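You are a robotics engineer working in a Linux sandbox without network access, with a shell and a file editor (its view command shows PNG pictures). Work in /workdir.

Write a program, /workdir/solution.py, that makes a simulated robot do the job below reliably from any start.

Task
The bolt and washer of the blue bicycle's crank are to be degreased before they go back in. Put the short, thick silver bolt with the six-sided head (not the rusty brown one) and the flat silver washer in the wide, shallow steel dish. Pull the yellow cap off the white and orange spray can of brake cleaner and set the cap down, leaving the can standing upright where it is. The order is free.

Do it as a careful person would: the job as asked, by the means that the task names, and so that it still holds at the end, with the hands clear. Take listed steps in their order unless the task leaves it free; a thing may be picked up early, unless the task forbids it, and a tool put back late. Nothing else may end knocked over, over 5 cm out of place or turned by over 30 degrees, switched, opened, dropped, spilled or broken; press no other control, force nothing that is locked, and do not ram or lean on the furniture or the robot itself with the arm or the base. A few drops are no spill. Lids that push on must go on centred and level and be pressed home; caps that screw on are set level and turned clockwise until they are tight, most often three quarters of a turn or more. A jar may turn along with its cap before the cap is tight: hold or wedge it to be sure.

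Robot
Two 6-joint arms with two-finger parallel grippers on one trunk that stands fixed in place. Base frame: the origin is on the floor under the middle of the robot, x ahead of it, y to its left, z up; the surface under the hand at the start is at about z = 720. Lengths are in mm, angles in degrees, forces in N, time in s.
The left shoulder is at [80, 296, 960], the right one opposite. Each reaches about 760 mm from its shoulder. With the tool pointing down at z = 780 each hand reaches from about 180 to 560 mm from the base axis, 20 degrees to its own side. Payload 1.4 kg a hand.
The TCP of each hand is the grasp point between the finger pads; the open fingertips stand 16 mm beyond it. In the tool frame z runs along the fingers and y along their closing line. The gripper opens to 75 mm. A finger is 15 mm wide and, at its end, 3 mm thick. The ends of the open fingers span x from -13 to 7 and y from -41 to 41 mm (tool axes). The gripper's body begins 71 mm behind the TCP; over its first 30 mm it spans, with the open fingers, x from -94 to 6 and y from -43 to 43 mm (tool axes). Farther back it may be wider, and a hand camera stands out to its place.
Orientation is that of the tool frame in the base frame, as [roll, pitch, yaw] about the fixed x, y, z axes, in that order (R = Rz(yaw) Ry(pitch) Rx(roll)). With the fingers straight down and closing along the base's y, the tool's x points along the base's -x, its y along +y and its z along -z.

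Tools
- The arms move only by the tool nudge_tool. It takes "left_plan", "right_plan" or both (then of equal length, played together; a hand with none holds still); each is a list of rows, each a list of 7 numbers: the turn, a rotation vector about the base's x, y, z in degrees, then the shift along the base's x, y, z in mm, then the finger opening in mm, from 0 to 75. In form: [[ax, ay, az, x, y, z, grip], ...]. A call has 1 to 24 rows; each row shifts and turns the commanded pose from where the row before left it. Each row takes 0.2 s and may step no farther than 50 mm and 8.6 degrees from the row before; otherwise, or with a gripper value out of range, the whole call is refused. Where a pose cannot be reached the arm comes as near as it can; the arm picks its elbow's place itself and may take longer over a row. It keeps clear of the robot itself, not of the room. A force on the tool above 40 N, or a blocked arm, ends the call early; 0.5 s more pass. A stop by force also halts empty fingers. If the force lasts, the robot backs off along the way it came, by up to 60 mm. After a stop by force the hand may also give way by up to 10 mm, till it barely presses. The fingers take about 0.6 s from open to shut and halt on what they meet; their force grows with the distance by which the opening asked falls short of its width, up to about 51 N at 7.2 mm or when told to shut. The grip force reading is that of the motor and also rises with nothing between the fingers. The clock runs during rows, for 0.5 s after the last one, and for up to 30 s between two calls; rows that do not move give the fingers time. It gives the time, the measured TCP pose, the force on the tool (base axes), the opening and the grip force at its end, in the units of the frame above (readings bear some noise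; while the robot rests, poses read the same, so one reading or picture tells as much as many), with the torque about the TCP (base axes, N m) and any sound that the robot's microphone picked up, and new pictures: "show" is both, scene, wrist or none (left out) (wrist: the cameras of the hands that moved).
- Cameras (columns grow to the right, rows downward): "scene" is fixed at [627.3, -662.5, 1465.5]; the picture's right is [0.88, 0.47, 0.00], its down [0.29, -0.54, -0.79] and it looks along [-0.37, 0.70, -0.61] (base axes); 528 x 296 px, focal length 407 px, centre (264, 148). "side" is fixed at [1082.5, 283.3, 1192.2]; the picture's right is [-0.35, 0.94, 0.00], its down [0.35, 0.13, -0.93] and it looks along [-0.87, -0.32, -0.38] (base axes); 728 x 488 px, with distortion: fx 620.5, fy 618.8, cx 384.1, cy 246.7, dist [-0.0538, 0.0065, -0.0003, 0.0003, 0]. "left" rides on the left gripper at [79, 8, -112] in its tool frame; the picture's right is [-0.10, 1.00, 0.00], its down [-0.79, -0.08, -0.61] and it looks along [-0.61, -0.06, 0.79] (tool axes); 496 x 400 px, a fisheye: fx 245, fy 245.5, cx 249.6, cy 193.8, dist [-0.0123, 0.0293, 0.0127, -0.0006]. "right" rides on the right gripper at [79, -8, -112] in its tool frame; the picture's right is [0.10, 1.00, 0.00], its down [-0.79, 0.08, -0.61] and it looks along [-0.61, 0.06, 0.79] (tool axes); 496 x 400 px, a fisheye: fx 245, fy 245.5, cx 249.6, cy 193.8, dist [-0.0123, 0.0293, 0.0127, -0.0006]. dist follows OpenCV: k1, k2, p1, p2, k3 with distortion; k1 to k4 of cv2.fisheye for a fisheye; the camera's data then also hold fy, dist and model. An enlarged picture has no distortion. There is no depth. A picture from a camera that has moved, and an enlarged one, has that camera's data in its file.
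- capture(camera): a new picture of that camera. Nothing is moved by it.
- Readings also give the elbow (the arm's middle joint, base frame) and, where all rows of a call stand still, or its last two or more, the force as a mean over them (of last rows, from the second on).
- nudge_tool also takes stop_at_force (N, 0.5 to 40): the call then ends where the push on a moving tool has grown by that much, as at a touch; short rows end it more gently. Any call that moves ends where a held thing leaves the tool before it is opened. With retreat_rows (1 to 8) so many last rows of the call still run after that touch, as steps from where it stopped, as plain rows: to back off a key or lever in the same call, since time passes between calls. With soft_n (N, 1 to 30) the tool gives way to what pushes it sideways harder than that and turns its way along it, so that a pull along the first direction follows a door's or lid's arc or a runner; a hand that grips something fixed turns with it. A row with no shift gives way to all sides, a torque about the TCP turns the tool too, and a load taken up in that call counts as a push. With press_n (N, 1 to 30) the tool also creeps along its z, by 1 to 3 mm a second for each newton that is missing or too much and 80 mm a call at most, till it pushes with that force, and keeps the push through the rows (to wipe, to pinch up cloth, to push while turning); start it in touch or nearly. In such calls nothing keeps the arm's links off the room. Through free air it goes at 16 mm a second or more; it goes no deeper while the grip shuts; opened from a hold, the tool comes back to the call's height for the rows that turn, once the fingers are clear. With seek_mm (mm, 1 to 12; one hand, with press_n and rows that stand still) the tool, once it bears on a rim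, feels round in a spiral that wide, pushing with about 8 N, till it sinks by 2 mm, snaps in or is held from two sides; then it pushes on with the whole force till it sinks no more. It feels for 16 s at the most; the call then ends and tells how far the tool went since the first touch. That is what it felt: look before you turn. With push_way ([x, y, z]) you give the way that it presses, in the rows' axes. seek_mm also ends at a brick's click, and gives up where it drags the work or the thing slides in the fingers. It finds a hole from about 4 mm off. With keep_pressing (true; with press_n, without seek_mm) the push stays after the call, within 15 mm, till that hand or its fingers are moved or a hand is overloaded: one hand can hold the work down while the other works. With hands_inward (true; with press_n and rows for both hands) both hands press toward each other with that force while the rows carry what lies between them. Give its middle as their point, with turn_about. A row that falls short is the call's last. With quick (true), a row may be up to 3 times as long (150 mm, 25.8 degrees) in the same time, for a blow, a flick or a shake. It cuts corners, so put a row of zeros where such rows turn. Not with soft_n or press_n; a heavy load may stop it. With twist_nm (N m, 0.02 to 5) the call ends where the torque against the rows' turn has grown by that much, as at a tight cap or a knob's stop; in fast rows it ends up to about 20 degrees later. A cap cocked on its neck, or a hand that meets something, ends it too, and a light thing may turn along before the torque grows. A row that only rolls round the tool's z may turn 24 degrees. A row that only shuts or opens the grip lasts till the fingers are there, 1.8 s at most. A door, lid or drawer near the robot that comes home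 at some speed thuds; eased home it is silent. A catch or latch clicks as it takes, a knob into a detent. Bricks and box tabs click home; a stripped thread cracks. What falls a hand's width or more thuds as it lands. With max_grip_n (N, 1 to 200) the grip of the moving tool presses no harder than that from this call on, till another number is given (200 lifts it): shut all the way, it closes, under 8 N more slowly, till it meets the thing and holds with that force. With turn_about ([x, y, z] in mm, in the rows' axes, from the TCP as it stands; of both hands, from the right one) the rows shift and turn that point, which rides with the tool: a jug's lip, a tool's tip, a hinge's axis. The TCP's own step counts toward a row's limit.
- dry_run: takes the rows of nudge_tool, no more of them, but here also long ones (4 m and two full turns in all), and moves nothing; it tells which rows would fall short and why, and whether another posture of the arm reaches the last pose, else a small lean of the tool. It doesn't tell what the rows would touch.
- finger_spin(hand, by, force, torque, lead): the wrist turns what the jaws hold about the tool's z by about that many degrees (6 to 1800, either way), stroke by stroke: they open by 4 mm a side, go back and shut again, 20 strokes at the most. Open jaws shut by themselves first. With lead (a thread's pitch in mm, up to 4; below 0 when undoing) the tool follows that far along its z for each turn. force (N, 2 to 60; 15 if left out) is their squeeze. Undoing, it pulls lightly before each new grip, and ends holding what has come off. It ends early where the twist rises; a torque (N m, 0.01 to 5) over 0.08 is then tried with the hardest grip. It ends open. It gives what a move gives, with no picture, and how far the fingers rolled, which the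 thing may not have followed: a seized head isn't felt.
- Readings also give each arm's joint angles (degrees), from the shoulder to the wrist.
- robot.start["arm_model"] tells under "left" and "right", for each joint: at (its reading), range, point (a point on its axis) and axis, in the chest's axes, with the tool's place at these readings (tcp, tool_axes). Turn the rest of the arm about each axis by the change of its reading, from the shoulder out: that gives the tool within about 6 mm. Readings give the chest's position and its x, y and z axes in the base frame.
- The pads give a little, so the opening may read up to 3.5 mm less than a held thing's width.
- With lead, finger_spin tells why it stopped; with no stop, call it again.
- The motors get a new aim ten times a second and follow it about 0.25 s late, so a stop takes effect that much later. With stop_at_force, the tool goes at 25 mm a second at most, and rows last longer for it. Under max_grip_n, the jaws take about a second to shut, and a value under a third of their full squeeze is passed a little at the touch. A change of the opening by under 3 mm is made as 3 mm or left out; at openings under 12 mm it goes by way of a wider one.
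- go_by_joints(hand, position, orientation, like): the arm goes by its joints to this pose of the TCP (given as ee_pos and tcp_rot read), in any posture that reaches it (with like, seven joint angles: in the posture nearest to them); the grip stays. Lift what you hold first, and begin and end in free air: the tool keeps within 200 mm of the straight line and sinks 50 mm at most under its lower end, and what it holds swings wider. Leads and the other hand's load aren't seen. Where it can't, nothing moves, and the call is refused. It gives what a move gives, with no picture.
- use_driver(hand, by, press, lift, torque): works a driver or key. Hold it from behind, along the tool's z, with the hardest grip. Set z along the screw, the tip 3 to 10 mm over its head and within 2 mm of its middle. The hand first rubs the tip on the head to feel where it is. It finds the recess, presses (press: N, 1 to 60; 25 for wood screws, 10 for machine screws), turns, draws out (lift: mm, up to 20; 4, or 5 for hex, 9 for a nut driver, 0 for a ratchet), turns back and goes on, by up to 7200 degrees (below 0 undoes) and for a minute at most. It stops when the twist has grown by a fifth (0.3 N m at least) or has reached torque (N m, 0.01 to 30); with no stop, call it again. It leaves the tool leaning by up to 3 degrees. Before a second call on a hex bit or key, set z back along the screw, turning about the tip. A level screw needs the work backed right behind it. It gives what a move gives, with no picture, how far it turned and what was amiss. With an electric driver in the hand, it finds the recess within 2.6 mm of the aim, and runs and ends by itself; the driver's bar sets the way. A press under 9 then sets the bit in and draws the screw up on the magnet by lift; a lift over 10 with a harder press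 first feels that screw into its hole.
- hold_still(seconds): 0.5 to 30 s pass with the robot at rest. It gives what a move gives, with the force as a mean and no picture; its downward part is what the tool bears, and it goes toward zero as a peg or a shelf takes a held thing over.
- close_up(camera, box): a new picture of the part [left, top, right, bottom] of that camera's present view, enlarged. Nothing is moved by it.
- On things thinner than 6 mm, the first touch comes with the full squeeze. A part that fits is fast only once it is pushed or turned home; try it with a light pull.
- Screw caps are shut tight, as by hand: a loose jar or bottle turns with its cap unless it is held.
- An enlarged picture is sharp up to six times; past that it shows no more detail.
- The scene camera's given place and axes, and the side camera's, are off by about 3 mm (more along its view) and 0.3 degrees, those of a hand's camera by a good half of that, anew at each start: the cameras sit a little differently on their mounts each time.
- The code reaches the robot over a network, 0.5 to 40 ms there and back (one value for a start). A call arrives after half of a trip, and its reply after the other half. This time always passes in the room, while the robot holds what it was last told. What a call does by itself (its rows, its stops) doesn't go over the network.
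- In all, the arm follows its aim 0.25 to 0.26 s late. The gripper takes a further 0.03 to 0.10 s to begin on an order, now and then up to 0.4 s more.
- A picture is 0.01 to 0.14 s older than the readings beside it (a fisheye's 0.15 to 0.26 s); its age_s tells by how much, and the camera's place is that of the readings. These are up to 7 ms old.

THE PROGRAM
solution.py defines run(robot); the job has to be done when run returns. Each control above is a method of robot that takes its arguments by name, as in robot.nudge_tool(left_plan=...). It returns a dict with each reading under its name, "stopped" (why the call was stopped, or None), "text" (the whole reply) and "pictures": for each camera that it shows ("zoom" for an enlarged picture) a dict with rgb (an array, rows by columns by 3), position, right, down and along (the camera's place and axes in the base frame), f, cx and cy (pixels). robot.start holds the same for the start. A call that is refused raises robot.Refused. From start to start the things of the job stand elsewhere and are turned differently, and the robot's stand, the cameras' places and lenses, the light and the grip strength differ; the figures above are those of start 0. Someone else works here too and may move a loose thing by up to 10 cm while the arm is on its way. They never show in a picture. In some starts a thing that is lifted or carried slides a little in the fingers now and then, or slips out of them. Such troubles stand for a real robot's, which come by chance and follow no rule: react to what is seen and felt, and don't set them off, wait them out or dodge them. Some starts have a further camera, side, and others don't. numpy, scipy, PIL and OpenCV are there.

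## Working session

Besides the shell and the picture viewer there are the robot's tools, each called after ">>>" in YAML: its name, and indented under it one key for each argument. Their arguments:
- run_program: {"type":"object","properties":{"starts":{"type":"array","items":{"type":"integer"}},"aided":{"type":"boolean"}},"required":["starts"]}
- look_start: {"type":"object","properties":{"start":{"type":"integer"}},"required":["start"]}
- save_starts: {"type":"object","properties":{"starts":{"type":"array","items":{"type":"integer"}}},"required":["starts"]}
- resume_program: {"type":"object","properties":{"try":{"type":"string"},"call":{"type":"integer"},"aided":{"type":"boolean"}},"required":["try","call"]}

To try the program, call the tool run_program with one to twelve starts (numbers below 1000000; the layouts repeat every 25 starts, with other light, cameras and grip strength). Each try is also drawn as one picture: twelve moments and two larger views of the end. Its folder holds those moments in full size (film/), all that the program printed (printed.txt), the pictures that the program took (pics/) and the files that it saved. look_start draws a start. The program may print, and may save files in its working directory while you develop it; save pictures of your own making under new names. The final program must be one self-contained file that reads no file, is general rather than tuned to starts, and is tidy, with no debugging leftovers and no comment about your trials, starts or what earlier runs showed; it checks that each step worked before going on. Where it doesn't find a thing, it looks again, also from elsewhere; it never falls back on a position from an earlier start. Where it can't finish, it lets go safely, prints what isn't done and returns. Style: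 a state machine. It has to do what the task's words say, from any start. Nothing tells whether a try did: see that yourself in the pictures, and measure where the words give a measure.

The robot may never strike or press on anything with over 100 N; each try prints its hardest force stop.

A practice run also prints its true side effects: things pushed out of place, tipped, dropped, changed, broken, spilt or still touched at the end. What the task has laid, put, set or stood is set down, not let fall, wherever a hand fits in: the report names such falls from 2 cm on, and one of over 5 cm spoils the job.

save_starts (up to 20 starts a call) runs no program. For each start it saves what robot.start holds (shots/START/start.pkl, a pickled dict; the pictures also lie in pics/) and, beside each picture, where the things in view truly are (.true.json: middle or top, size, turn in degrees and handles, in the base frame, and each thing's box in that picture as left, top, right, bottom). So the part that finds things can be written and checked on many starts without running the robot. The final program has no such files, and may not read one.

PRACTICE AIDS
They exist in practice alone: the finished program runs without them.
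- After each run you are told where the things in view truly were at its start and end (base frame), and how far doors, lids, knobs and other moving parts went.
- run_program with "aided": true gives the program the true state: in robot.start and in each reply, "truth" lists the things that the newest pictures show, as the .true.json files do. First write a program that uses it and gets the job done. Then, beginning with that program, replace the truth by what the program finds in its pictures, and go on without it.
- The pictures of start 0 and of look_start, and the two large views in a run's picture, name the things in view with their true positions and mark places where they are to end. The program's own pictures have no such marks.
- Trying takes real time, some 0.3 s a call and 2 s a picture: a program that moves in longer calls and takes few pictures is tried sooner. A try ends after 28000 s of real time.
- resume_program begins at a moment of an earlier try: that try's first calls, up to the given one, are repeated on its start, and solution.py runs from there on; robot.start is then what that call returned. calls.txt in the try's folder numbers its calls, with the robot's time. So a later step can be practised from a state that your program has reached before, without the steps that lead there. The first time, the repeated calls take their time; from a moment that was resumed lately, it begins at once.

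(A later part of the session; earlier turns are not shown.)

View /workdir/v/show.png

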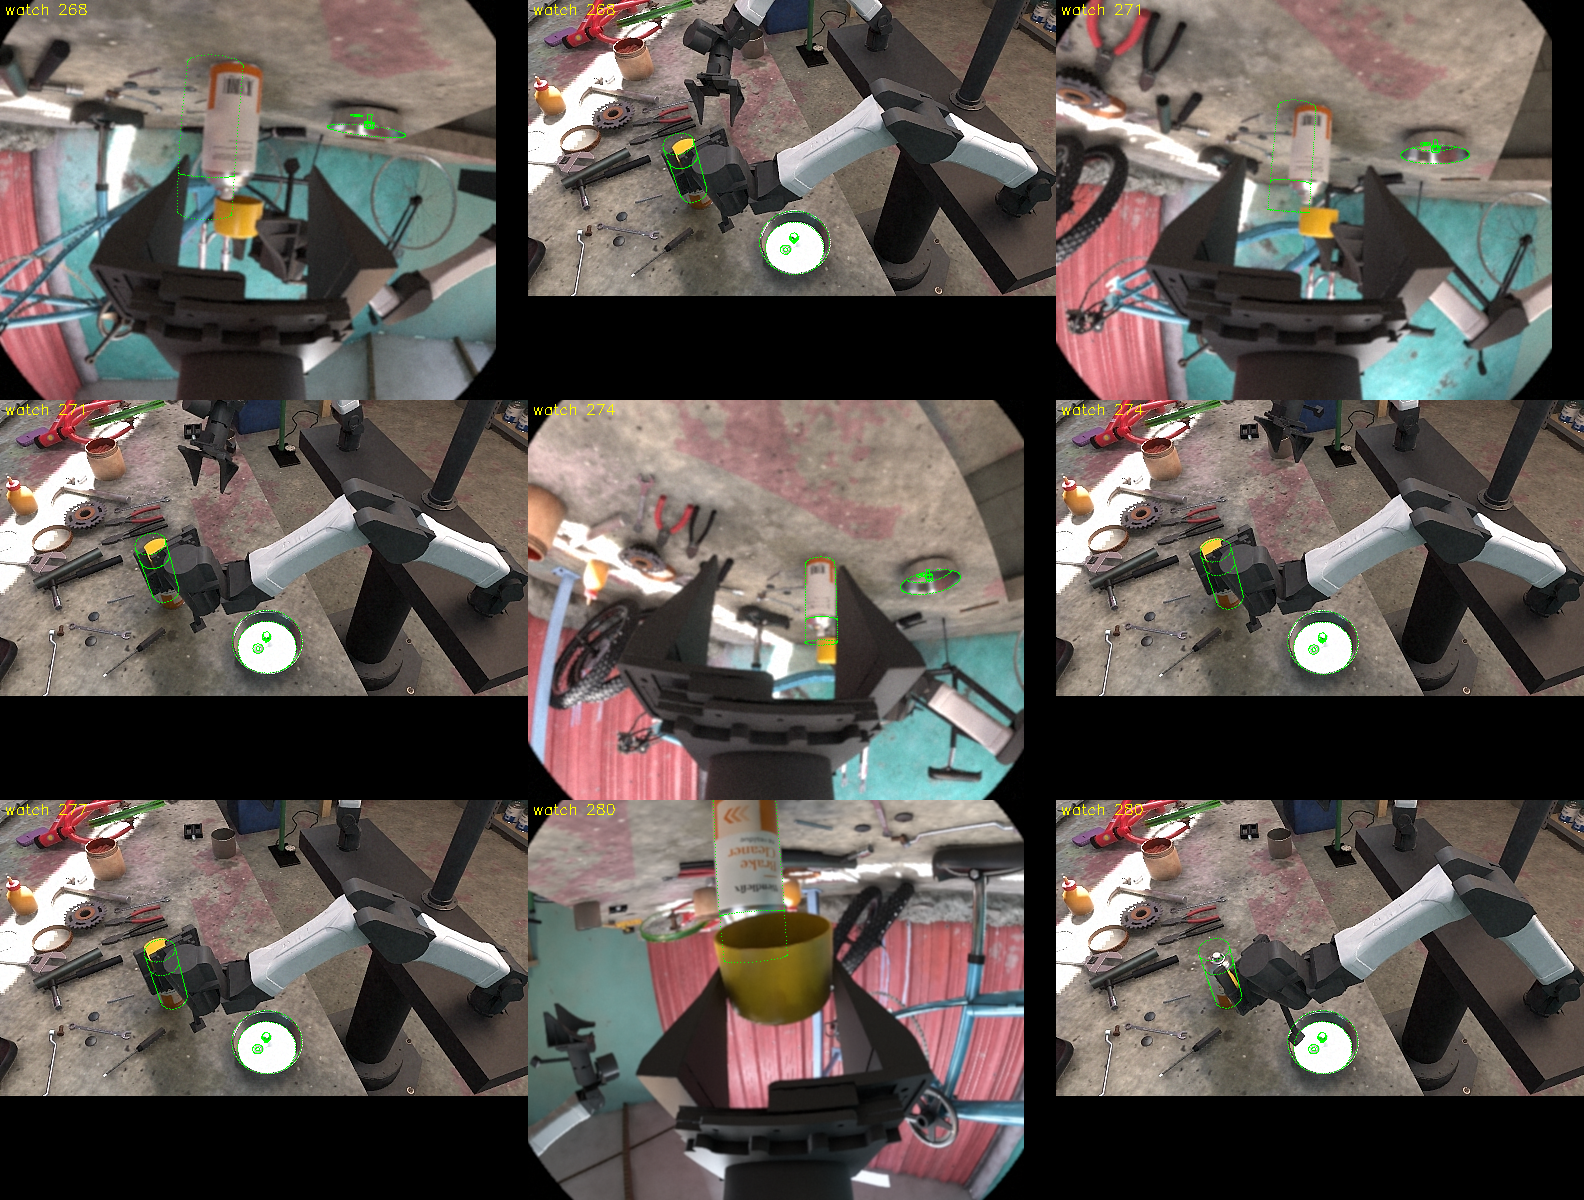

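```bash
cd /workdir; ls; wc -l parts/*.py; cat dev/build.sh; cat parts/10_geometry.py parts/20_pictures.py
```

```text
__pycache__
dev
parts
pics
runs
shots
solution.py
start0
v
  110 parts/10_geometry.py
  221 parts/20_pictures.py
  311 parts/30_finding.py
  266 parts/40_arm.py
   79 parts/50_rig.py
  224 parts/55_room.py
  549 parts/60_job.py
 1760 total
#!/bin/bash
# dev/build.sh [final] [extra.py]
cd /workdir
if [ "$1" = final ]; then cat parts/*.py | grep -v '#DBG$' > solution.py
else cat parts/*.py dev/harness.py $1 > solution.py; fi
python3 -m py_compile solution.py && wc -l solution.py
"""Put the crank bolt and its washer in the steel dish and take the cap off the spray can.

The scene camera gives a top-down map of the speckled work top. Each picture of a hand camera is
laid on that map, which tells where the hand truly is, whatever its joints read. The things are
found by fitting their outlines to the pictures. A state machine (Job) then does the three parts.

Lengths are in mm, angles in degrees. A stance is (x, y, z, heading, tilt, lean): the place of the
TCP, with the fingers raised by tilt from straight down toward heading, and leaning to its side.
"""
import copy
import itertools
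from dataclasses import dataclass, replace

import cv2
import numpy as np
from scipy import ndimage
from scipy.optimize import least_squares
from scipy.sparse.csgraph import dijkstra
from scipy.spatial.distance import cdist
from scipy.spatial.transform import Rotation

TABLE = 720.0
WORK_AREA = (190, 780, -420, 460)

CAN_RADIUS, CAP_FOOT, CAP_HEIGHT = 33.0, 130.0, 46.0
DISH_RADIUS, DISH_FLOOR_RADIUS, DISH_HEIGHT, DISH_FLOOR = 74.0, 63.0, 42.0, 13.0
WASHER_RADIUS, WASHER_HOLE, WASHER_HEIGHT = 11.0, 4.2, 2.0

OPEN = 75.0
SEEN_TIP = np.array([5.4, 2.4, 16.0])
UP = np.array([0.0, 0.0, 1.0])
FINGERS_DOWN = np.diag([-1.0, 1.0, -1.0])


class Trouble(Exception):
    """A step did not work out."""


# ---------------------------------------------------------------------------------- geometry

def pose(rotation, position):
    rotation = np.asarray(rotation, float)
    result = np.zeros(rotation.shape[:-2] + (4, 4))
    result[..., :3, :3], result[..., :3, 3], result[..., 3, 3] = rotation, position, 1.0
    return result


def turn(vector):
    return Rotation.from_rotvec(np.array(vector, float), degrees=True).as_matrix()


def turn_between(first, second):
    relative = second[..., :3, :3] @ np.swapaxes(first[..., :3, :3], -1, -2)
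    return Rotation.from_matrix(relative).as_rotvec(degrees=True)


def moved(base, change):
    """The pose turned about its own place by change[:3] and shifted by change[3:]."""
    return pose(turn(change[:3]) @ base[:3, :3], base[:3, 3] + change[3:])


def carry(frame, points):
    return points @ np.swapaxes(frame[..., :3, :3], -1, -2) + frame[..., None, :3, 3]


def stance_pose(stance):
    stance = np.asarray(stance, float)
    rotation = Rotation.from_euler("ZXY", stance[..., [3, 5, 4]] * (1, 1, -1), degrees=True)
    return pose(rotation.as_matrix() @ FINGERS_DOWN, stance[..., :3])


def pose_stance(frame):
    heading, lean, tilt = Rotation.from_matrix(frame[:3, :3] @ FINGERS_DOWN).as_euler("ZXY", degrees=True)
    return np.r_[frame[:3, 3], heading, -tilt, lean]


def shifted(stance, ahead=0.0, aside=0.0, up=0.0):
    """The stance moved along its heading, to the left of it and upward."""
    result = np.array(stance, float)
    heading = np.radians(result[..., 3])
    result[..., 0] += ahead * np.cos(heading) - aside * np.sin(heading)
    result[..., 1] += ahead * np.sin(heading) + aside * np.cos(heading)
    result[..., 2] += up
    return result


def level_way(stance):
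    return np.array([np.cos(np.radians(stance[3])), np.sin(np.radians(stance[3])), 0.0])


def apart(first, second):
    return np.linalg.norm(first[..., :2] - second[..., :2], axis=-1)


def circle(radius, count):
    angles = np.linspace(0, 2 * np.pi, count, endpoint=False)
    return radius * np.column_stack([np.cos(angles), np.sin(angles), 0 * angles])


def grid(area, step, z=TABLE):
    xs, ys = np.arange(area[0], area[1], step), np.arange(area[2], area[3], step)
    points = np.empty((len(xs), len(ys), 3), np.float32)
    points[..., 0], points[..., 1], points[..., 2] = xs[:, None], ys[None], z
    return points


def around(centre, reach):
    return centre[0] - reach, centre[0] + reach, centre[1] - reach, centre[1] + reach


# ---------------------------------------------------------------------------------- pictures

def blur(image, sigma):
    return cv2.GaussianBlur(image, (0, 0), sigma)


def log_grey(rgb):
    return np.log(cv2.cvtColor(rgb, cv2.COLOR_RGB2GRAY).astype(np.float32) + 12)


class View:
    """A picture with its camera's lens and pose; free marks the pixels that no finger hides."""

    def __init__(self, picture):
        self.rgb = np.ascontiguousarray(picture["rgb"][..., :3], np.uint8)
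        self.size = np.array(self.rgb.shape[1::-1])
        self.focal = np.array([picture["f"], picture.get("fy", picture["f"])], float)
        self.centre = np.array([picture["cx"], picture["cy"]], float)
        self.fisheye = picture["dist"] if picture.get("model") == "fisheye" else None
        axes = np.column_stack([picture["right"], picture["down"], picture["along"]])
        self.pose = pose(Rotation.from_matrix(axes).as_matrix(), picture["position"])
        self.located = False
        self.free = np.ones(self.rgb.shape[:2], np.uint8)
        if self.fisheye is not None:
            self.free = cv2.circle(0 * self.free, self.centre.astype(int).tolist(), 255, 1, -1)

    @property
    def place(self):
        return self.pose[:3, 3]

    def project(self, points):
        local = (points - self.place) @ self.pose[:3, :3]
        if self.fisheye is None:
            scale = 1 / np.maximum(local[..., 2], 1.0)
        else:
            radius = np.hypot(local[..., 0], local[..., 1]) + 1e-6
            angle = np.arctan2(radius, local[..., 2])
            scale = angle * np.polyval([*self.fisheye[3::-1], 1.0], angle ** 2) / radius
        return local[..., :2] * scale[..., None] * self.focal + self.centre

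    def sees(self, pixels):
        inside = np.all((pixels > 1) & (pixels < self.size - 2), -1)
        index = np.clip(pixels, 0, self.size - 1).astype(int)
        return inside & (self.free[index[..., 1], index[..., 0]] > 0)

    def shows(self, point, radius):
        """The share of a disc about the point that is in sight."""
        return self.sees(self.project(point + np.vstack([circle(radius, 8), circle(radius / 2, 4)]))).mean()

    def sample(self, image, points):
        """The image's values at a two-dimensional array of points, and which of them are seen."""
        pixels = self.project(points).astype(np.float32)
        return cv2.remap(image, pixels, None, cv2.INTER_LINEAR), self.sees(pixels)

    def recast(self, points, change):
        """Where the rays to these points would meet the top if the camera were moved by change."""
        rays, place = (points - self.place) @ turn(change[:3]).T, self.place + change[3:]
        return place + rays * (TABLE - place[2]) / rays[:, 2:]

    def pixel_size(self, points):
        return np.linalg.norm(points - self.place, axis=-1) / self.focal[0]

    def hide(self, parts, border):
        """Mark the convex bodies as hiding what lies behind them."""
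        hidden = np.zeros_like(self.free)
        for points in parts:
            pixels = np.clip(self.project(points), -5000, 5000).astype(np.int32)
            cv2.fillConvexPoly(hidden, cv2.convexHull(pixels), 1)
        self.free[cv2.dilate(hidden, np.ones((2 * border + 1,) * 2, np.uint8)) > 0] = 0


def tile_boxes(view, points, zoom):
    """Boxes of a view that, enlarged by zoom, cover these points."""
    pixels = view.project(points)
    pixels = pixels[view.sees(pixels)]
    size = (view.size if view.fisheye is None else np.full(2, view.size[0])) / zoom
    boxes = []
    while len(pixels):
        band = pixels[:, 1] < pixels[:, 1].min() + 0.85 * size[1]
        covered = band & (pixels[:, 0] < pixels[band, 0].min() + 0.85 * size[0])
        corner = np.clip((pixels[covered].min(0) + pixels[covered].max(0) - size) / 2, 0, view.size - size)
        boxes.append(np.r_[corner, corner + size].astype(int).tolist())
        pixels = pixels[~covered]
    return boxes


class TableMap:
    """The work top's speckle seen from above, at one pixel to the millimetre."""

    AREA = (150, 900, -600, 600)
    PASSES = ((2, 15, 30, 12, 5.0), (2, 12, 7, 10, 2.5), (1, 18, 5, 18, 1.0))

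    def __init__(self, tiles):
        self.points = grid(self.AREA, 1)
        self.speckle = np.zeros(self.points.shape[:2], np.float32)
        self.known = np.zeros(self.speckle.shape, bool)
        for tile in tiles:
            speckle, seen = self.flatten(tile, 1)
            self.speckle[seen & ~self.known] = speckle[seen & ~self.known]
            self.known |= seen
        self.layers = [(self.speckle.copy(), self.known.copy(), tiles[0].place)]
        self.first_layers = []
        self.level = np.zeros(self.speckle.shape, np.float32)
        self.unlike = np.ones(self.speckle.shape, np.float32)

    def flatten(self, view, step):
        points = self.points[::step, ::step]
        grey, seen = view.sample(log_grey(view.rgb), points)
        distance = np.linalg.norm(points - view.place, axis=-1)
        seen &= distance ** 2 / (view.place[2] - TABLE) / view.focal[0] < 5
        weight = seen.astype(np.float32)
        fine, coarse = (blur(grey * weight, size / step) / (blur(weight, size / step) + 1e-4)
                        for size in (1.5, 9.0))
        return np.tanh((fine - coarse) / 0.12) * weight, seen

    def renew(self):
        """Forget where the top was bare, since things may have moved."""
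        self.first_layers = self.first_layers or self.layers[1:]
        del self.layers[1:]
        self.unlike[:] = 1

    def add(self, view):
        """Take in a located view. Where two views agree, they show the top itself."""
        speckle, seen = self.flatten(view, 1)
        fresh = seen & (self.level < 0.5) & (~self.known | (len(self.layers) > 1))
        self.speckle[fresh] = speckle[fresh]
        self.known |= seen
        for other, other_seen, other_place in self.layers:
            energy = blur(speckle ** 2, 7) * blur(other ** 2, 7)
            agreement = blur(speckle * other, 7) / np.sqrt(energy + 1e-6) * (seen & other_seen)
            better = agreement > np.maximum(self.level, 0.5)
            self.speckle[better] = (speckle[better] + other[better]) / 2
            self.level = np.maximum(self.level, agreement)
            if np.linalg.norm(view.place - other_place) > 200:
                self.unlike = np.minimum(self.unlike, unlikeness(speckle, other, seen & other_seen, 1.0))
        self.layers.append((speckle, seen, view.place))

    def match(self, view, step, half, search, stride):
        """Pairs of points: where patches of the view seem to lie, and where the map has them."""
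        speckle, seen = self.flatten(view, step)
        reference, known = self.speckle[::step, ::step], self.known[::step, ::step]
        usable = (cv2.blur(seen.astype(np.float32), (2 * half + 1,) * 2) > 0.8) & known
        wide, pairs = half + search, []
        for i, j in itertools.product(*(range(wide, n - wide, stride) for n in speckle.shape)):
            if not usable[i, j]:
                continue
            fit = cv2.matchTemplate(reference[i - wide:i + wide + 1, j - wide:j + wide + 1],
                                    speckle[i - half:i + half + 1, j - half:j + half + 1],
                                    cv2.TM_CCOEFF_NORMED)
            _, best, _, (b, a) = cv2.minMaxLoc(fit)
            if best > 0.4 and 0 < a < 2 * search and 0 < b < 2 * search:
                offset = [a + peak_offset(*fit[a - 1:a + 2, b]), b + peak_offset(*fit[a, b - 1:b + 2])]
                seeming = self.points[i * step, j * step]
                pairs.append([seeming, seeming + step * np.r_[np.array(offset) - search, 0]])
        return np.array(pairs, float).reshape(-1, 2, 3)

    def locate(self, view, roughly_known):
        """Correct the view's pose so that its picture lies on the map; tell whether that worked."""
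        trial = copy.copy(view)
        for step, half, search, stride, tolerance in self.PASSES[roughly_known:]:
            pairs = self.match(trial, step, half, search, stride)
            if len(pairs) < 12:
                return False
            _, good = cv2.findHomography(pairs[:, 0, :2], pairs[:, 1, :2], cv2.RANSAC, tolerance)
            if good is None or good.sum() < 12:
                return False
            pairs = pairs[good.ravel() > 0]

            def misfit(change):
                hits = trial.recast(pairs[:, 0], change)
                return np.r_[(hits - pairs[:, 1])[:, :2].ravel(), 0.02 * change]

            fit = least_squares(misfit, np.zeros(6), loss="soft_l1", f_scale=tolerance / 3)
            trial.pose = moved(trial.pose, fit.x)
        doubt = np.sqrt(np.diag(np.linalg.inv(fit.jac.T @ fit.jac)))
        if len(pairs) < 20 or doubt[:3].max() > 1.0:
            return False
        view.pose = trial.pose
        return True

    def scene_error(self, scene, views):
        """The turn of the scene camera that makes its map agree best with located views."""
        matches = [self.match(view, *self.PASSES[-1][:4]) for view in views]
        matches = [pairs[np.linalg.norm(pairs[:, 0] - pairs[:, 1], axis=1) < 1.5] for pairs in matches]

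        def misfit(changes):
            back = np.r_[-changes[:3], 0, 0, 0]
            gaps = [scene.recast(view.recast(pairs[:, 0], change), back) - pairs[:, 1]
                    for view, pairs, change in zip(views, matches, changes[3:].reshape(-1, 6))]
            return np.r_[np.vstack(gaps)[:, :2].ravel(), changes[:3]]

        fit = least_squares(misfit, np.zeros(3 + 6 * len(views)), loss="soft_l1", f_scale=0.5)
        return np.r_[fit.x[:3], 0, 0, 0]

    def changes(self):
        """How much the top differs from what the first views from the same places showed."""
        scores = [unlikeness(speckle, first, seen & first_seen, 0.0)
                  for (speckle, seen, place), (first, first_seen, first_place)
                  in itertools.product(self.layers, self.first_layers) if np.linalg.norm(place - first_place) < 30]
        return np.sort(scores + [0 * self.unlike], 0)[-3:].mean(0)

    def bumps(self):
        """How much each place stands out from a bare top around it."""
        ring = cv2.circle(np.zeros((65, 65), np.uint8), (32, 32), 30, 1, 3)
        return self.unlike - cv2.dilate(self.unlike, ring)

    def highest(self, values, places, radius):
        """The highest of the values, which cover the map, within radius of each of the places."""
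        disc = cv2.getStructuringElement(cv2.MORPH_ELLIPSE, (2 * int(radius) + 1,) * 2)
        index = (np.atleast_2d(places)[:, :2] - [self.AREA[0], self.AREA[2]]).T
        return ndimage.map_coordinates(cv2.dilate(values, disc), index, order=0, mode="nearest")


def unlikeness(first, second, seen, unseen):
    return np.sqrt(blur(np.where(seen, blur(first - second, 1.5) ** 2, unseen), 4))


def peak_offset(before, peak, after):
    return 0.5 * (before - after) / (before - 2 * peak + after - 1e-9)
```

```bash
cd /workdir; cat parts/30_finding.py
```

```text
# ---------------------------------------------------------------------------------- finding things

@dataclass(frozen=True)
class Shape:
    """A thing made of coaxial cylinders (from, to, radius) about its middle.

    rings are further circles (along the axis, radius) that show as edges. lies lists the ways
    in which it can rest, as (height of the middle, rise of the axis). marks are level circles
    (height, radius) to look for all over the top. grain is the mm per pixel at which it is fitted.
    A hollow thing shows its lower rings only through its mouth, which has that radius.
    A head (from, to, radius) is a six-sided prism.
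    """
    name: str
    solids: tuple
    rings: tuple
    lies: tuple
    marks: tuple
    grain: float
    least_fit: float
    mouth: float = 0.0
    head: tuple = ()

    @property
    def circles(self):
        return [(z, radius) for low, high, radius in self.solids for z in (low, high)] + list(self.rings)

    @property
    def rounded(self):
        """The shape with a round head, which fits roughly however the head is turned."""
        if not self.head:
            return self
        return replace(self, solids=self.solids + ((*self.head[:2], 0.94 * self.head[2]),), head=())

    @property
    def size(self):
        return max(np.hypot(z, radius) for z, radius in self.circles)

    def raised(self, floor):
        return replace(self, lies=tuple((height + floor, rise) for height, rise in self.lies),
                       marks=tuple((height + floor, radius) for height, radius in self.marks))

    def points(self, found):
        """Points on the thing's circles, where it was found."""
        rotation = Rotation.align_vectors([found.axis], [UP])[0].as_matrix()
        return np.vstack([circle(radius, 10) + (0, 0, z) for z, radius in self.rounded.circles]) @ rotation.T + found.place

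    def attitudes(self, near=None):
        """The heights and rotations in which the thing can rest: all, or in fine steps near an axis."""
        headings, rolls = (range(0, 360, 15), [0]) if near is None else (range(0, 360, 6), range(0, 60, 12))
        for height, rise in self.lies:
            for heading, roll in itertools.product([0] if abs(rise) == 90 else headings, rolls):
                rotation = Rotation.from_euler("ZYZ", [heading, 90 - rise, roll], degrees=True).as_matrix()
                if near is None or rotation[:, 2] @ near > 0.965:
                    yield height, rotation

    def edges(self, eye):
        """Short lines along the edges that are seen from eye, all in the thing's own frame."""
        lines, spacing = [], 2 * self.grain
        bearing, distance = np.arctan2(eye[1], eye[0]), np.hypot(*eye[:2])
        for z, radius in self.circles:
            ring = circle(radius, int(2 * np.pi * radius / spacing)) + (0, 0, z)
            lines.append(np.stack([ring, np.roll(ring, 1, 0)], 1))
        for (low, high, radius), side in itertools.product(self.solids, (-1, 1)):
            if distance > radius:
                angle = bearing + side * np.arccos(radius / distance)
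                flank = radius * np.array([np.cos(angle), np.sin(angle), 0])
                lines.append(dashes(flank + low * UP, flank + high * UP, spacing))
        if self.head:
            lower, upper = (circle(self.head[2], 6) + z * UP for z in self.head[:2])
            ends = (lower, upper), (lower, np.roll(lower, 1, 0)), (upper, np.roll(upper, 1, 0))
            lines += [dashes(start, end, spacing) for starts, stops in ends for start, end in zip(starts, stops)]
        lines = np.vstack(lines)
        middles = lines.mean(1)
        ways = unit(eye - middles)
        sight = middles + np.linspace(0.05, 1.4, 30)[:, None, None] ** 2 * self.size * ways
        radial, hidden = np.hypot(sight[..., 0], sight[..., 1]), np.zeros(len(lines), bool)
        bodies = [(low, high, radius - radial) for low, high, radius in self.solids]
        if self.head:
            faces = circle(1, 12)[1::2]
            bodies.append((*self.head[:2], faces[0, 0] * self.head[2] - (sight @ faces.T).max(-1)))
        for low, high, depth in bodies:
            hidden |= ((sight[..., 2] > low) & (sight[..., 2] < high) & (depth > 0.2)).any(0)
        if self.mouth:
            passing = middles - ways * middles[:, 2:] / ways[:, 2:]
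            hidden |= np.linalg.norm(passing, axis=1) > self.mouth + 0.5
        return lines[~hidden]


WASHER = Shape("washer", (), ((0.8, WASHER_RADIUS), (0.8, WASHER_HOLE)), ((1.0, 90),),
               ((2.0, WASHER_RADIUS), (2.0, WASHER_HOLE)), 0.4, 0.66)
BOLT = Shape("bolt", ((-15.5, -1.0, 4.0), (-1.0, 1.0, 9.5)), (),
             ((15.5, 90), (8.5, -90), (9.1, 22), (9.5, 11), (9.5, 0), (9.5, -9), (9.3, -18)),
             ((24.0, 7.5), (15.5, 9.5)), 0.45, 0.38, head=(1.0, 8.5, 8.1))
DISH = Shape("dish", (), ((0.0, DISH_RADIUS), (DISH_FLOOR - DISH_HEIGHT, DISH_FLOOR_RADIUS)),
             ((DISH_HEIGHT, 90),), ((DISH_HEIGHT, DISH_RADIUS),), 1.0, 0.3, DISH_RADIUS)
CAN = Shape("can", ((-85.0, 42.0, 32.0), (42.0, 86.5, 32.0)), (), ((88.0, 90),), (), 0.9, 0.4)
BARE_CAN = replace(CAN, solids=CAN.solids[:1], marks=((CAP_FOOT, 32.0),))
CAP = Shape("cap", ((-23.0, 22.0, 32.5),), (), ((23.0, 90), (33.0, 0)), (), 0.9, 0.4)
PERCHED_CAP = replace(CAP, lies=tuple((CAP_FOOT + 23.5, rise) for rise in range(90, 30, -10)))
LOOSE = {shape.name: shape for shape in (WASHER, BOLT, CAP)}


@dataclass
class Found:
    place: np.ndarray
    axis: np.ndarray
    fit: float


def unit(vectors):
    return vectors / np.linalg.norm(vectors, axis=-1, keepdims=True)


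def dashes(start, end, spacing):
    points = np.linspace(start, end, int(np.linalg.norm(end - start) / spacing) + 2)
    return np.stack([points[:-1], points[1:]], 1)


def edge_field(rgb, seen, floor):
    """Each pixel's edge as a doubled direction, of length one where the edge is distinct."""
    image = blur(np.log(rgb.astype(np.float32) + 12), 1.0)
    down, right = (cv2.Sobel(image, cv2.CV_32F, *order, scale=1 / 8) for order in ((0, 1), (1, 0)))
    field = np.dstack([(down ** 2 - right ** 2).mean(2), 2 * (down * right).mean(2)])
    strength = (down ** 2 + right ** 2).mean(2)
    usable = cv2.erode(seen.astype(np.uint8), np.ones((5, 5), np.uint8))
    return field * (usable / (strength + floor ** 2))[..., None]


def stencil(lines, half):
    """What edge_field shows of these lines, which are in pixels from the stencil's middle."""
    way = (lines[:, 1] - lines[:, 0]) @ [1, 1j]
    doubled = -way ** 2 / (abs(way) + 1e-9) / abs(way).sum()
    result, places = np.zeros((2 * half + 1,) * 2, complex), lines.mean(1) + half
    for corner in itertools.product((0, 1), repeat=2):
        index = np.floor(places).astype(int) + corner
        np.add.at(result, tuple(np.clip(index, 0, 2 * half).T), doubled * (1 - abs(index - places)).prod(1))
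    return np.dstack([result.real, result.imag]).astype(np.float32)


def outline_fits(view, shape, attitudes, near, places):
    """How well the shape's outline fits the view, for each attitude and each of the places."""
    middle = np.r_[near[:2], TABLE + shape.lies[0][0]]
    sight = middle - view.place
    first = unit(np.cross(sight, [0.1, 1.0, 0.0]))
    across = np.array([first, np.cross(unit(sight), first)])

    def flat(points):
        rays = points - view.place
        return rays @ across.T * (sight @ sight / (rays @ sight))[..., None] / shape.grain

    shifts = flat(places + (0, 0, shape.lies[0][0]))
    half = int(1.25 * shape.size / shape.grain) + int(8 / shape.grain)
    reach = int(abs(shifts).max()) + 2
    steps = np.arange(-half - reach, half + reach + 1) * shape.grain
    points = middle + steps[:, None, None] * across[0] + steps[None, :, None] * across[1]
    excess = shape.grain / view.pixel_size(middle)
    field = edge_field(*view.sample(blur(view.rgb, 0.5 * excess) if excess > 1.3 else view.rgb, points), 0.02)
    index = (shifts[..., ::-1] + reach).astype(np.float32)
    fits = []
    for height, rotation in attitudes:
        centre = np.r_[near[:2], TABLE + height]
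        lines = flat(shape.edges((view.place - centre) @ rotation) @ rotation.T + centre)
        fit = cv2.matchTemplate(field, stencil(lines, half), cv2.TM_CCORR)
        fits.append(cv2.remap(fit, index, None, cv2.INTER_LINEAR))
    return np.array(fits)


def matches(views, shape, attitudes, near, reach, votes):
    """The three best fits within reach of a place, each as the mean of the votes best views."""
    attitudes, places = list(attitudes), grid(around(near, reach), shape.grain)
    fits = np.sort([outline_fits(view, shape, attitudes, near, places) for view in views], 0)[-votes:].mean(0)
    for _ in range(3):
        way, i, j = np.unravel_index(fits.argmax(), fits.shape)
        height, rotation = attitudes[way]
        yield Found(places[i, j] + height * UP, rotation[:, 2], float(fits.max()))
        alike = np.array([other[:, 2] @ rotation[:, 2] > 0.9 for _, other in attitudes])
        fits[alike[:, None, None] & (apart(places, places[i, j]) < shape.size / 2)] = -1


def best_views(views, point, radius):
    """The views that show a point, the best first and no two from one place."""
    chosen, views = {}, [view for view in views if view.shows(point, radius) > 0.4]
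    for view in sorted(views, key=lambda view: view.pixel_size(point) / view.shows(point, radius) ** 3):
        chosen.setdefault(tuple(view.place.round()), view)
    return list(chosen.values())


def fit_shape(views, shape, near, reach, votes):
    """The shape's best fit within reach of a place."""
    rough = matches(views, shape.rounded, shape.attitudes(), near, reach, votes)
    if not shape.head:
        return next(rough)
    fine = [next(matches(views, shape, shape.attitudes(found.axis), found.place, 4, votes)) for found in rough]
    return max(fine, key=lambda found: found.fit)


def follow(views, shape, place, reach, rise=0):
    """The best place near the given one for a large upright thing, and the share of it that is in sight.

    The fit counts only what is in sight, and holds from close by as well.
    """
    steps = np.arange(-reach, reach + 0.1, reach / 12)
    offsets = np.array(list(itertools.product(steps, steps, np.arange(-rise, rise + 1, 2))))
    fits, shares = np.zeros((2, len(offsets)))
    for view in views:
        lines = shape.edges(view.place - place)[::2] + place
        pixels = view.project(lines + offsets[:, None, None])
        middles, way = pixels.mean(2).astype(np.float32), (pixels[:, :, 1] - pixels[:, :, 0]) @ [1j, 1]
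        field = cv2.remap(edge_field(view.rgb, view.free, 0.025), middles, None, cv2.INTER_LINEAR) @ [1, -1j]
        fits -= (field * (way / (abs(way) + 1e-9)) ** 2).real.mean(1)
        shares += view.sees(middles).mean(1)
    fits /= np.maximum(shares, 0.5)
    best = fits.argmax()
    return Found(place + offsets[best], UP, float(fits[best])), shares[best]


def peaks(score, places, count, spacing):
    score, found = score.copy(), []
    while len(found) < count and score.max() > -np.inf:
        found.append(places[np.unravel_index(score.argmax(), score.shape)])
        score[apart(places, found[-1]) < spacing] = -np.inf
    return found


def mark_scores(views, shape, area, votes):
    """All over the area, how well the shape's level circles show in the views."""
    step = 2 * shape.grain
    coarse, scores = grid(area, step)[::10, ::10], []
    for view in views:
        score = np.zeros(grid(area, step).shape[:2], np.float32)
        rows, columns = np.nonzero(view.sees(view.project(coarse)))
        if len(rows):
            part = np.s_[max(rows.min() - 2, 0) * 10:(rows.max() + 3) * 10,
                         max(columns.min() - 2, 0) * 10:(columns.max() + 3) * 10]
            for height, radius in shape.marks:
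                field = edge_field(*view.sample(view.rgb, grid(area, step, TABLE + height)[part]), 0.02)
                ring, half = circle(radius / step, 200)[:, :2], int(radius / step) + 2
                field = np.pad(field, ((half, half), (half, half), (0, 0)))
                kernel = stencil(np.stack([ring, np.roll(ring, 1, 0)], 1), half)
                score[part] += cv2.matchTemplate(field, kernel, cv2.TM_CCORR) / len(shape.marks)
        scores.append(ndimage.maximum_filter(score, 3))
    return np.sort(scores, 0)[-votes:].mean(0), grid(area, step)


def yellow(rgb):
    red, green, blue = np.moveaxis(rgb.astype(np.float32) + 1, -1, 0)
    return ((blue < 0.55 * green) & (green > 0.58 * red) & (green < 1.1 * red) & (red > 50)).astype(np.float32)


def colour_at(view, place):
    return np.median(view.sample(view.rgb, place + circle(6, 12)[None])[0][0], 0)


def looks_yellow(views, place):
    return yellow(np.array([colour_at(view, place) for view in views])).mean() >= 0.5


def looks_silver(views, place):
    """Whether a place is not rusty brown, compared with the rest of the pictures."""
    tints = [colour_at(view, place) / (np.median(view.rgb[view.free > 0], 0) + 1) for view in views]
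    red, _, blue = np.median(tints, 0)
    return red < 1.3 * blue


def cap_scores(views, area, foot, votes):
    """All over the area, how much of a cap with its foot at this height would be yellow."""
    places, scores = grid(area, 4), []
    samples = np.vstack([circle(26, 8) + (0, 0, foot + z) for z in (6, 22, 38)])
    for view in views:
        mask = yellow(view.rgb)
        values, seen = np.moveaxis([view.sample(mask, places + sample) for sample in samples], 1, 0)
        scores.append((values * seen).mean(0))
    return np.sort(scores, 0)[-votes:].mean(0), places


def shows_cap(views, place, reach):
    """Whether the views show the cap on top of a can within reach of the place."""
    return bool(cap_scores(views, around(place, reach), CAP_FOOT, min(len(views), 3))[0].max() > 0.5)


def likely_places(views, shape, area, votes, allowed=None):
    """The few places in the area that look most like the shape."""
    if shape.marks:
        scores, places = mark_scores(views, shape, area, votes)
    else:
        scores, places = cap_scores(views, area, CAP_FOOT if shape is CAN else 0.0, votes + 1)
    if allowed:
        scores[~allowed(places)] = 0
    return peaks(scores, places, 8, shape.size)


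def mount_error(views, mount, opening):
    """How far the hand's camera sits from its given place, by where it sees the fingertips.

    The views have their poses in the tool frame and show different backgrounds.
    """
    half, tips = opening / 2 + SEEN_TIP[1], []
    for side in (-1, 1):
        points = grid((-4, 16, side * half - 9, side * half + 9), 0.1, SEEN_TIP[2])
        grey = blur(np.max([view.sample(log_grey(view.rgb), points)[0] for view in views], 0), 1.5)
        labels = ndimage.label(grey < (np.percentile(grey[:15], 10) + np.percentile(grey, 60)) / 2)[0]
        finger = labels == np.bincount(labels[0], labels[0] > 0).argmax()
        last = np.nonzero(finger.sum(1) >= 12)[0].max(initial=0)
        if last < 20 or not 25 < finger[last - 10].sum() < 52:
            return np.zeros(3)
        tips.append((points[last, 0, 0], points[last - 10][finger[last - 10], 1].mean(), SEEN_TIP[2]))
    scale = (tips[1][1] - tips[0][1]) / (2 * half)
    error = SEEN_TIP * (1, 0, 1) - (np.mean(tips, 0) - mount[:3, 3]) / scale - mount[:3, 3]
    return error if np.linalg.norm(error) < 8 else np.zeros(3)
```

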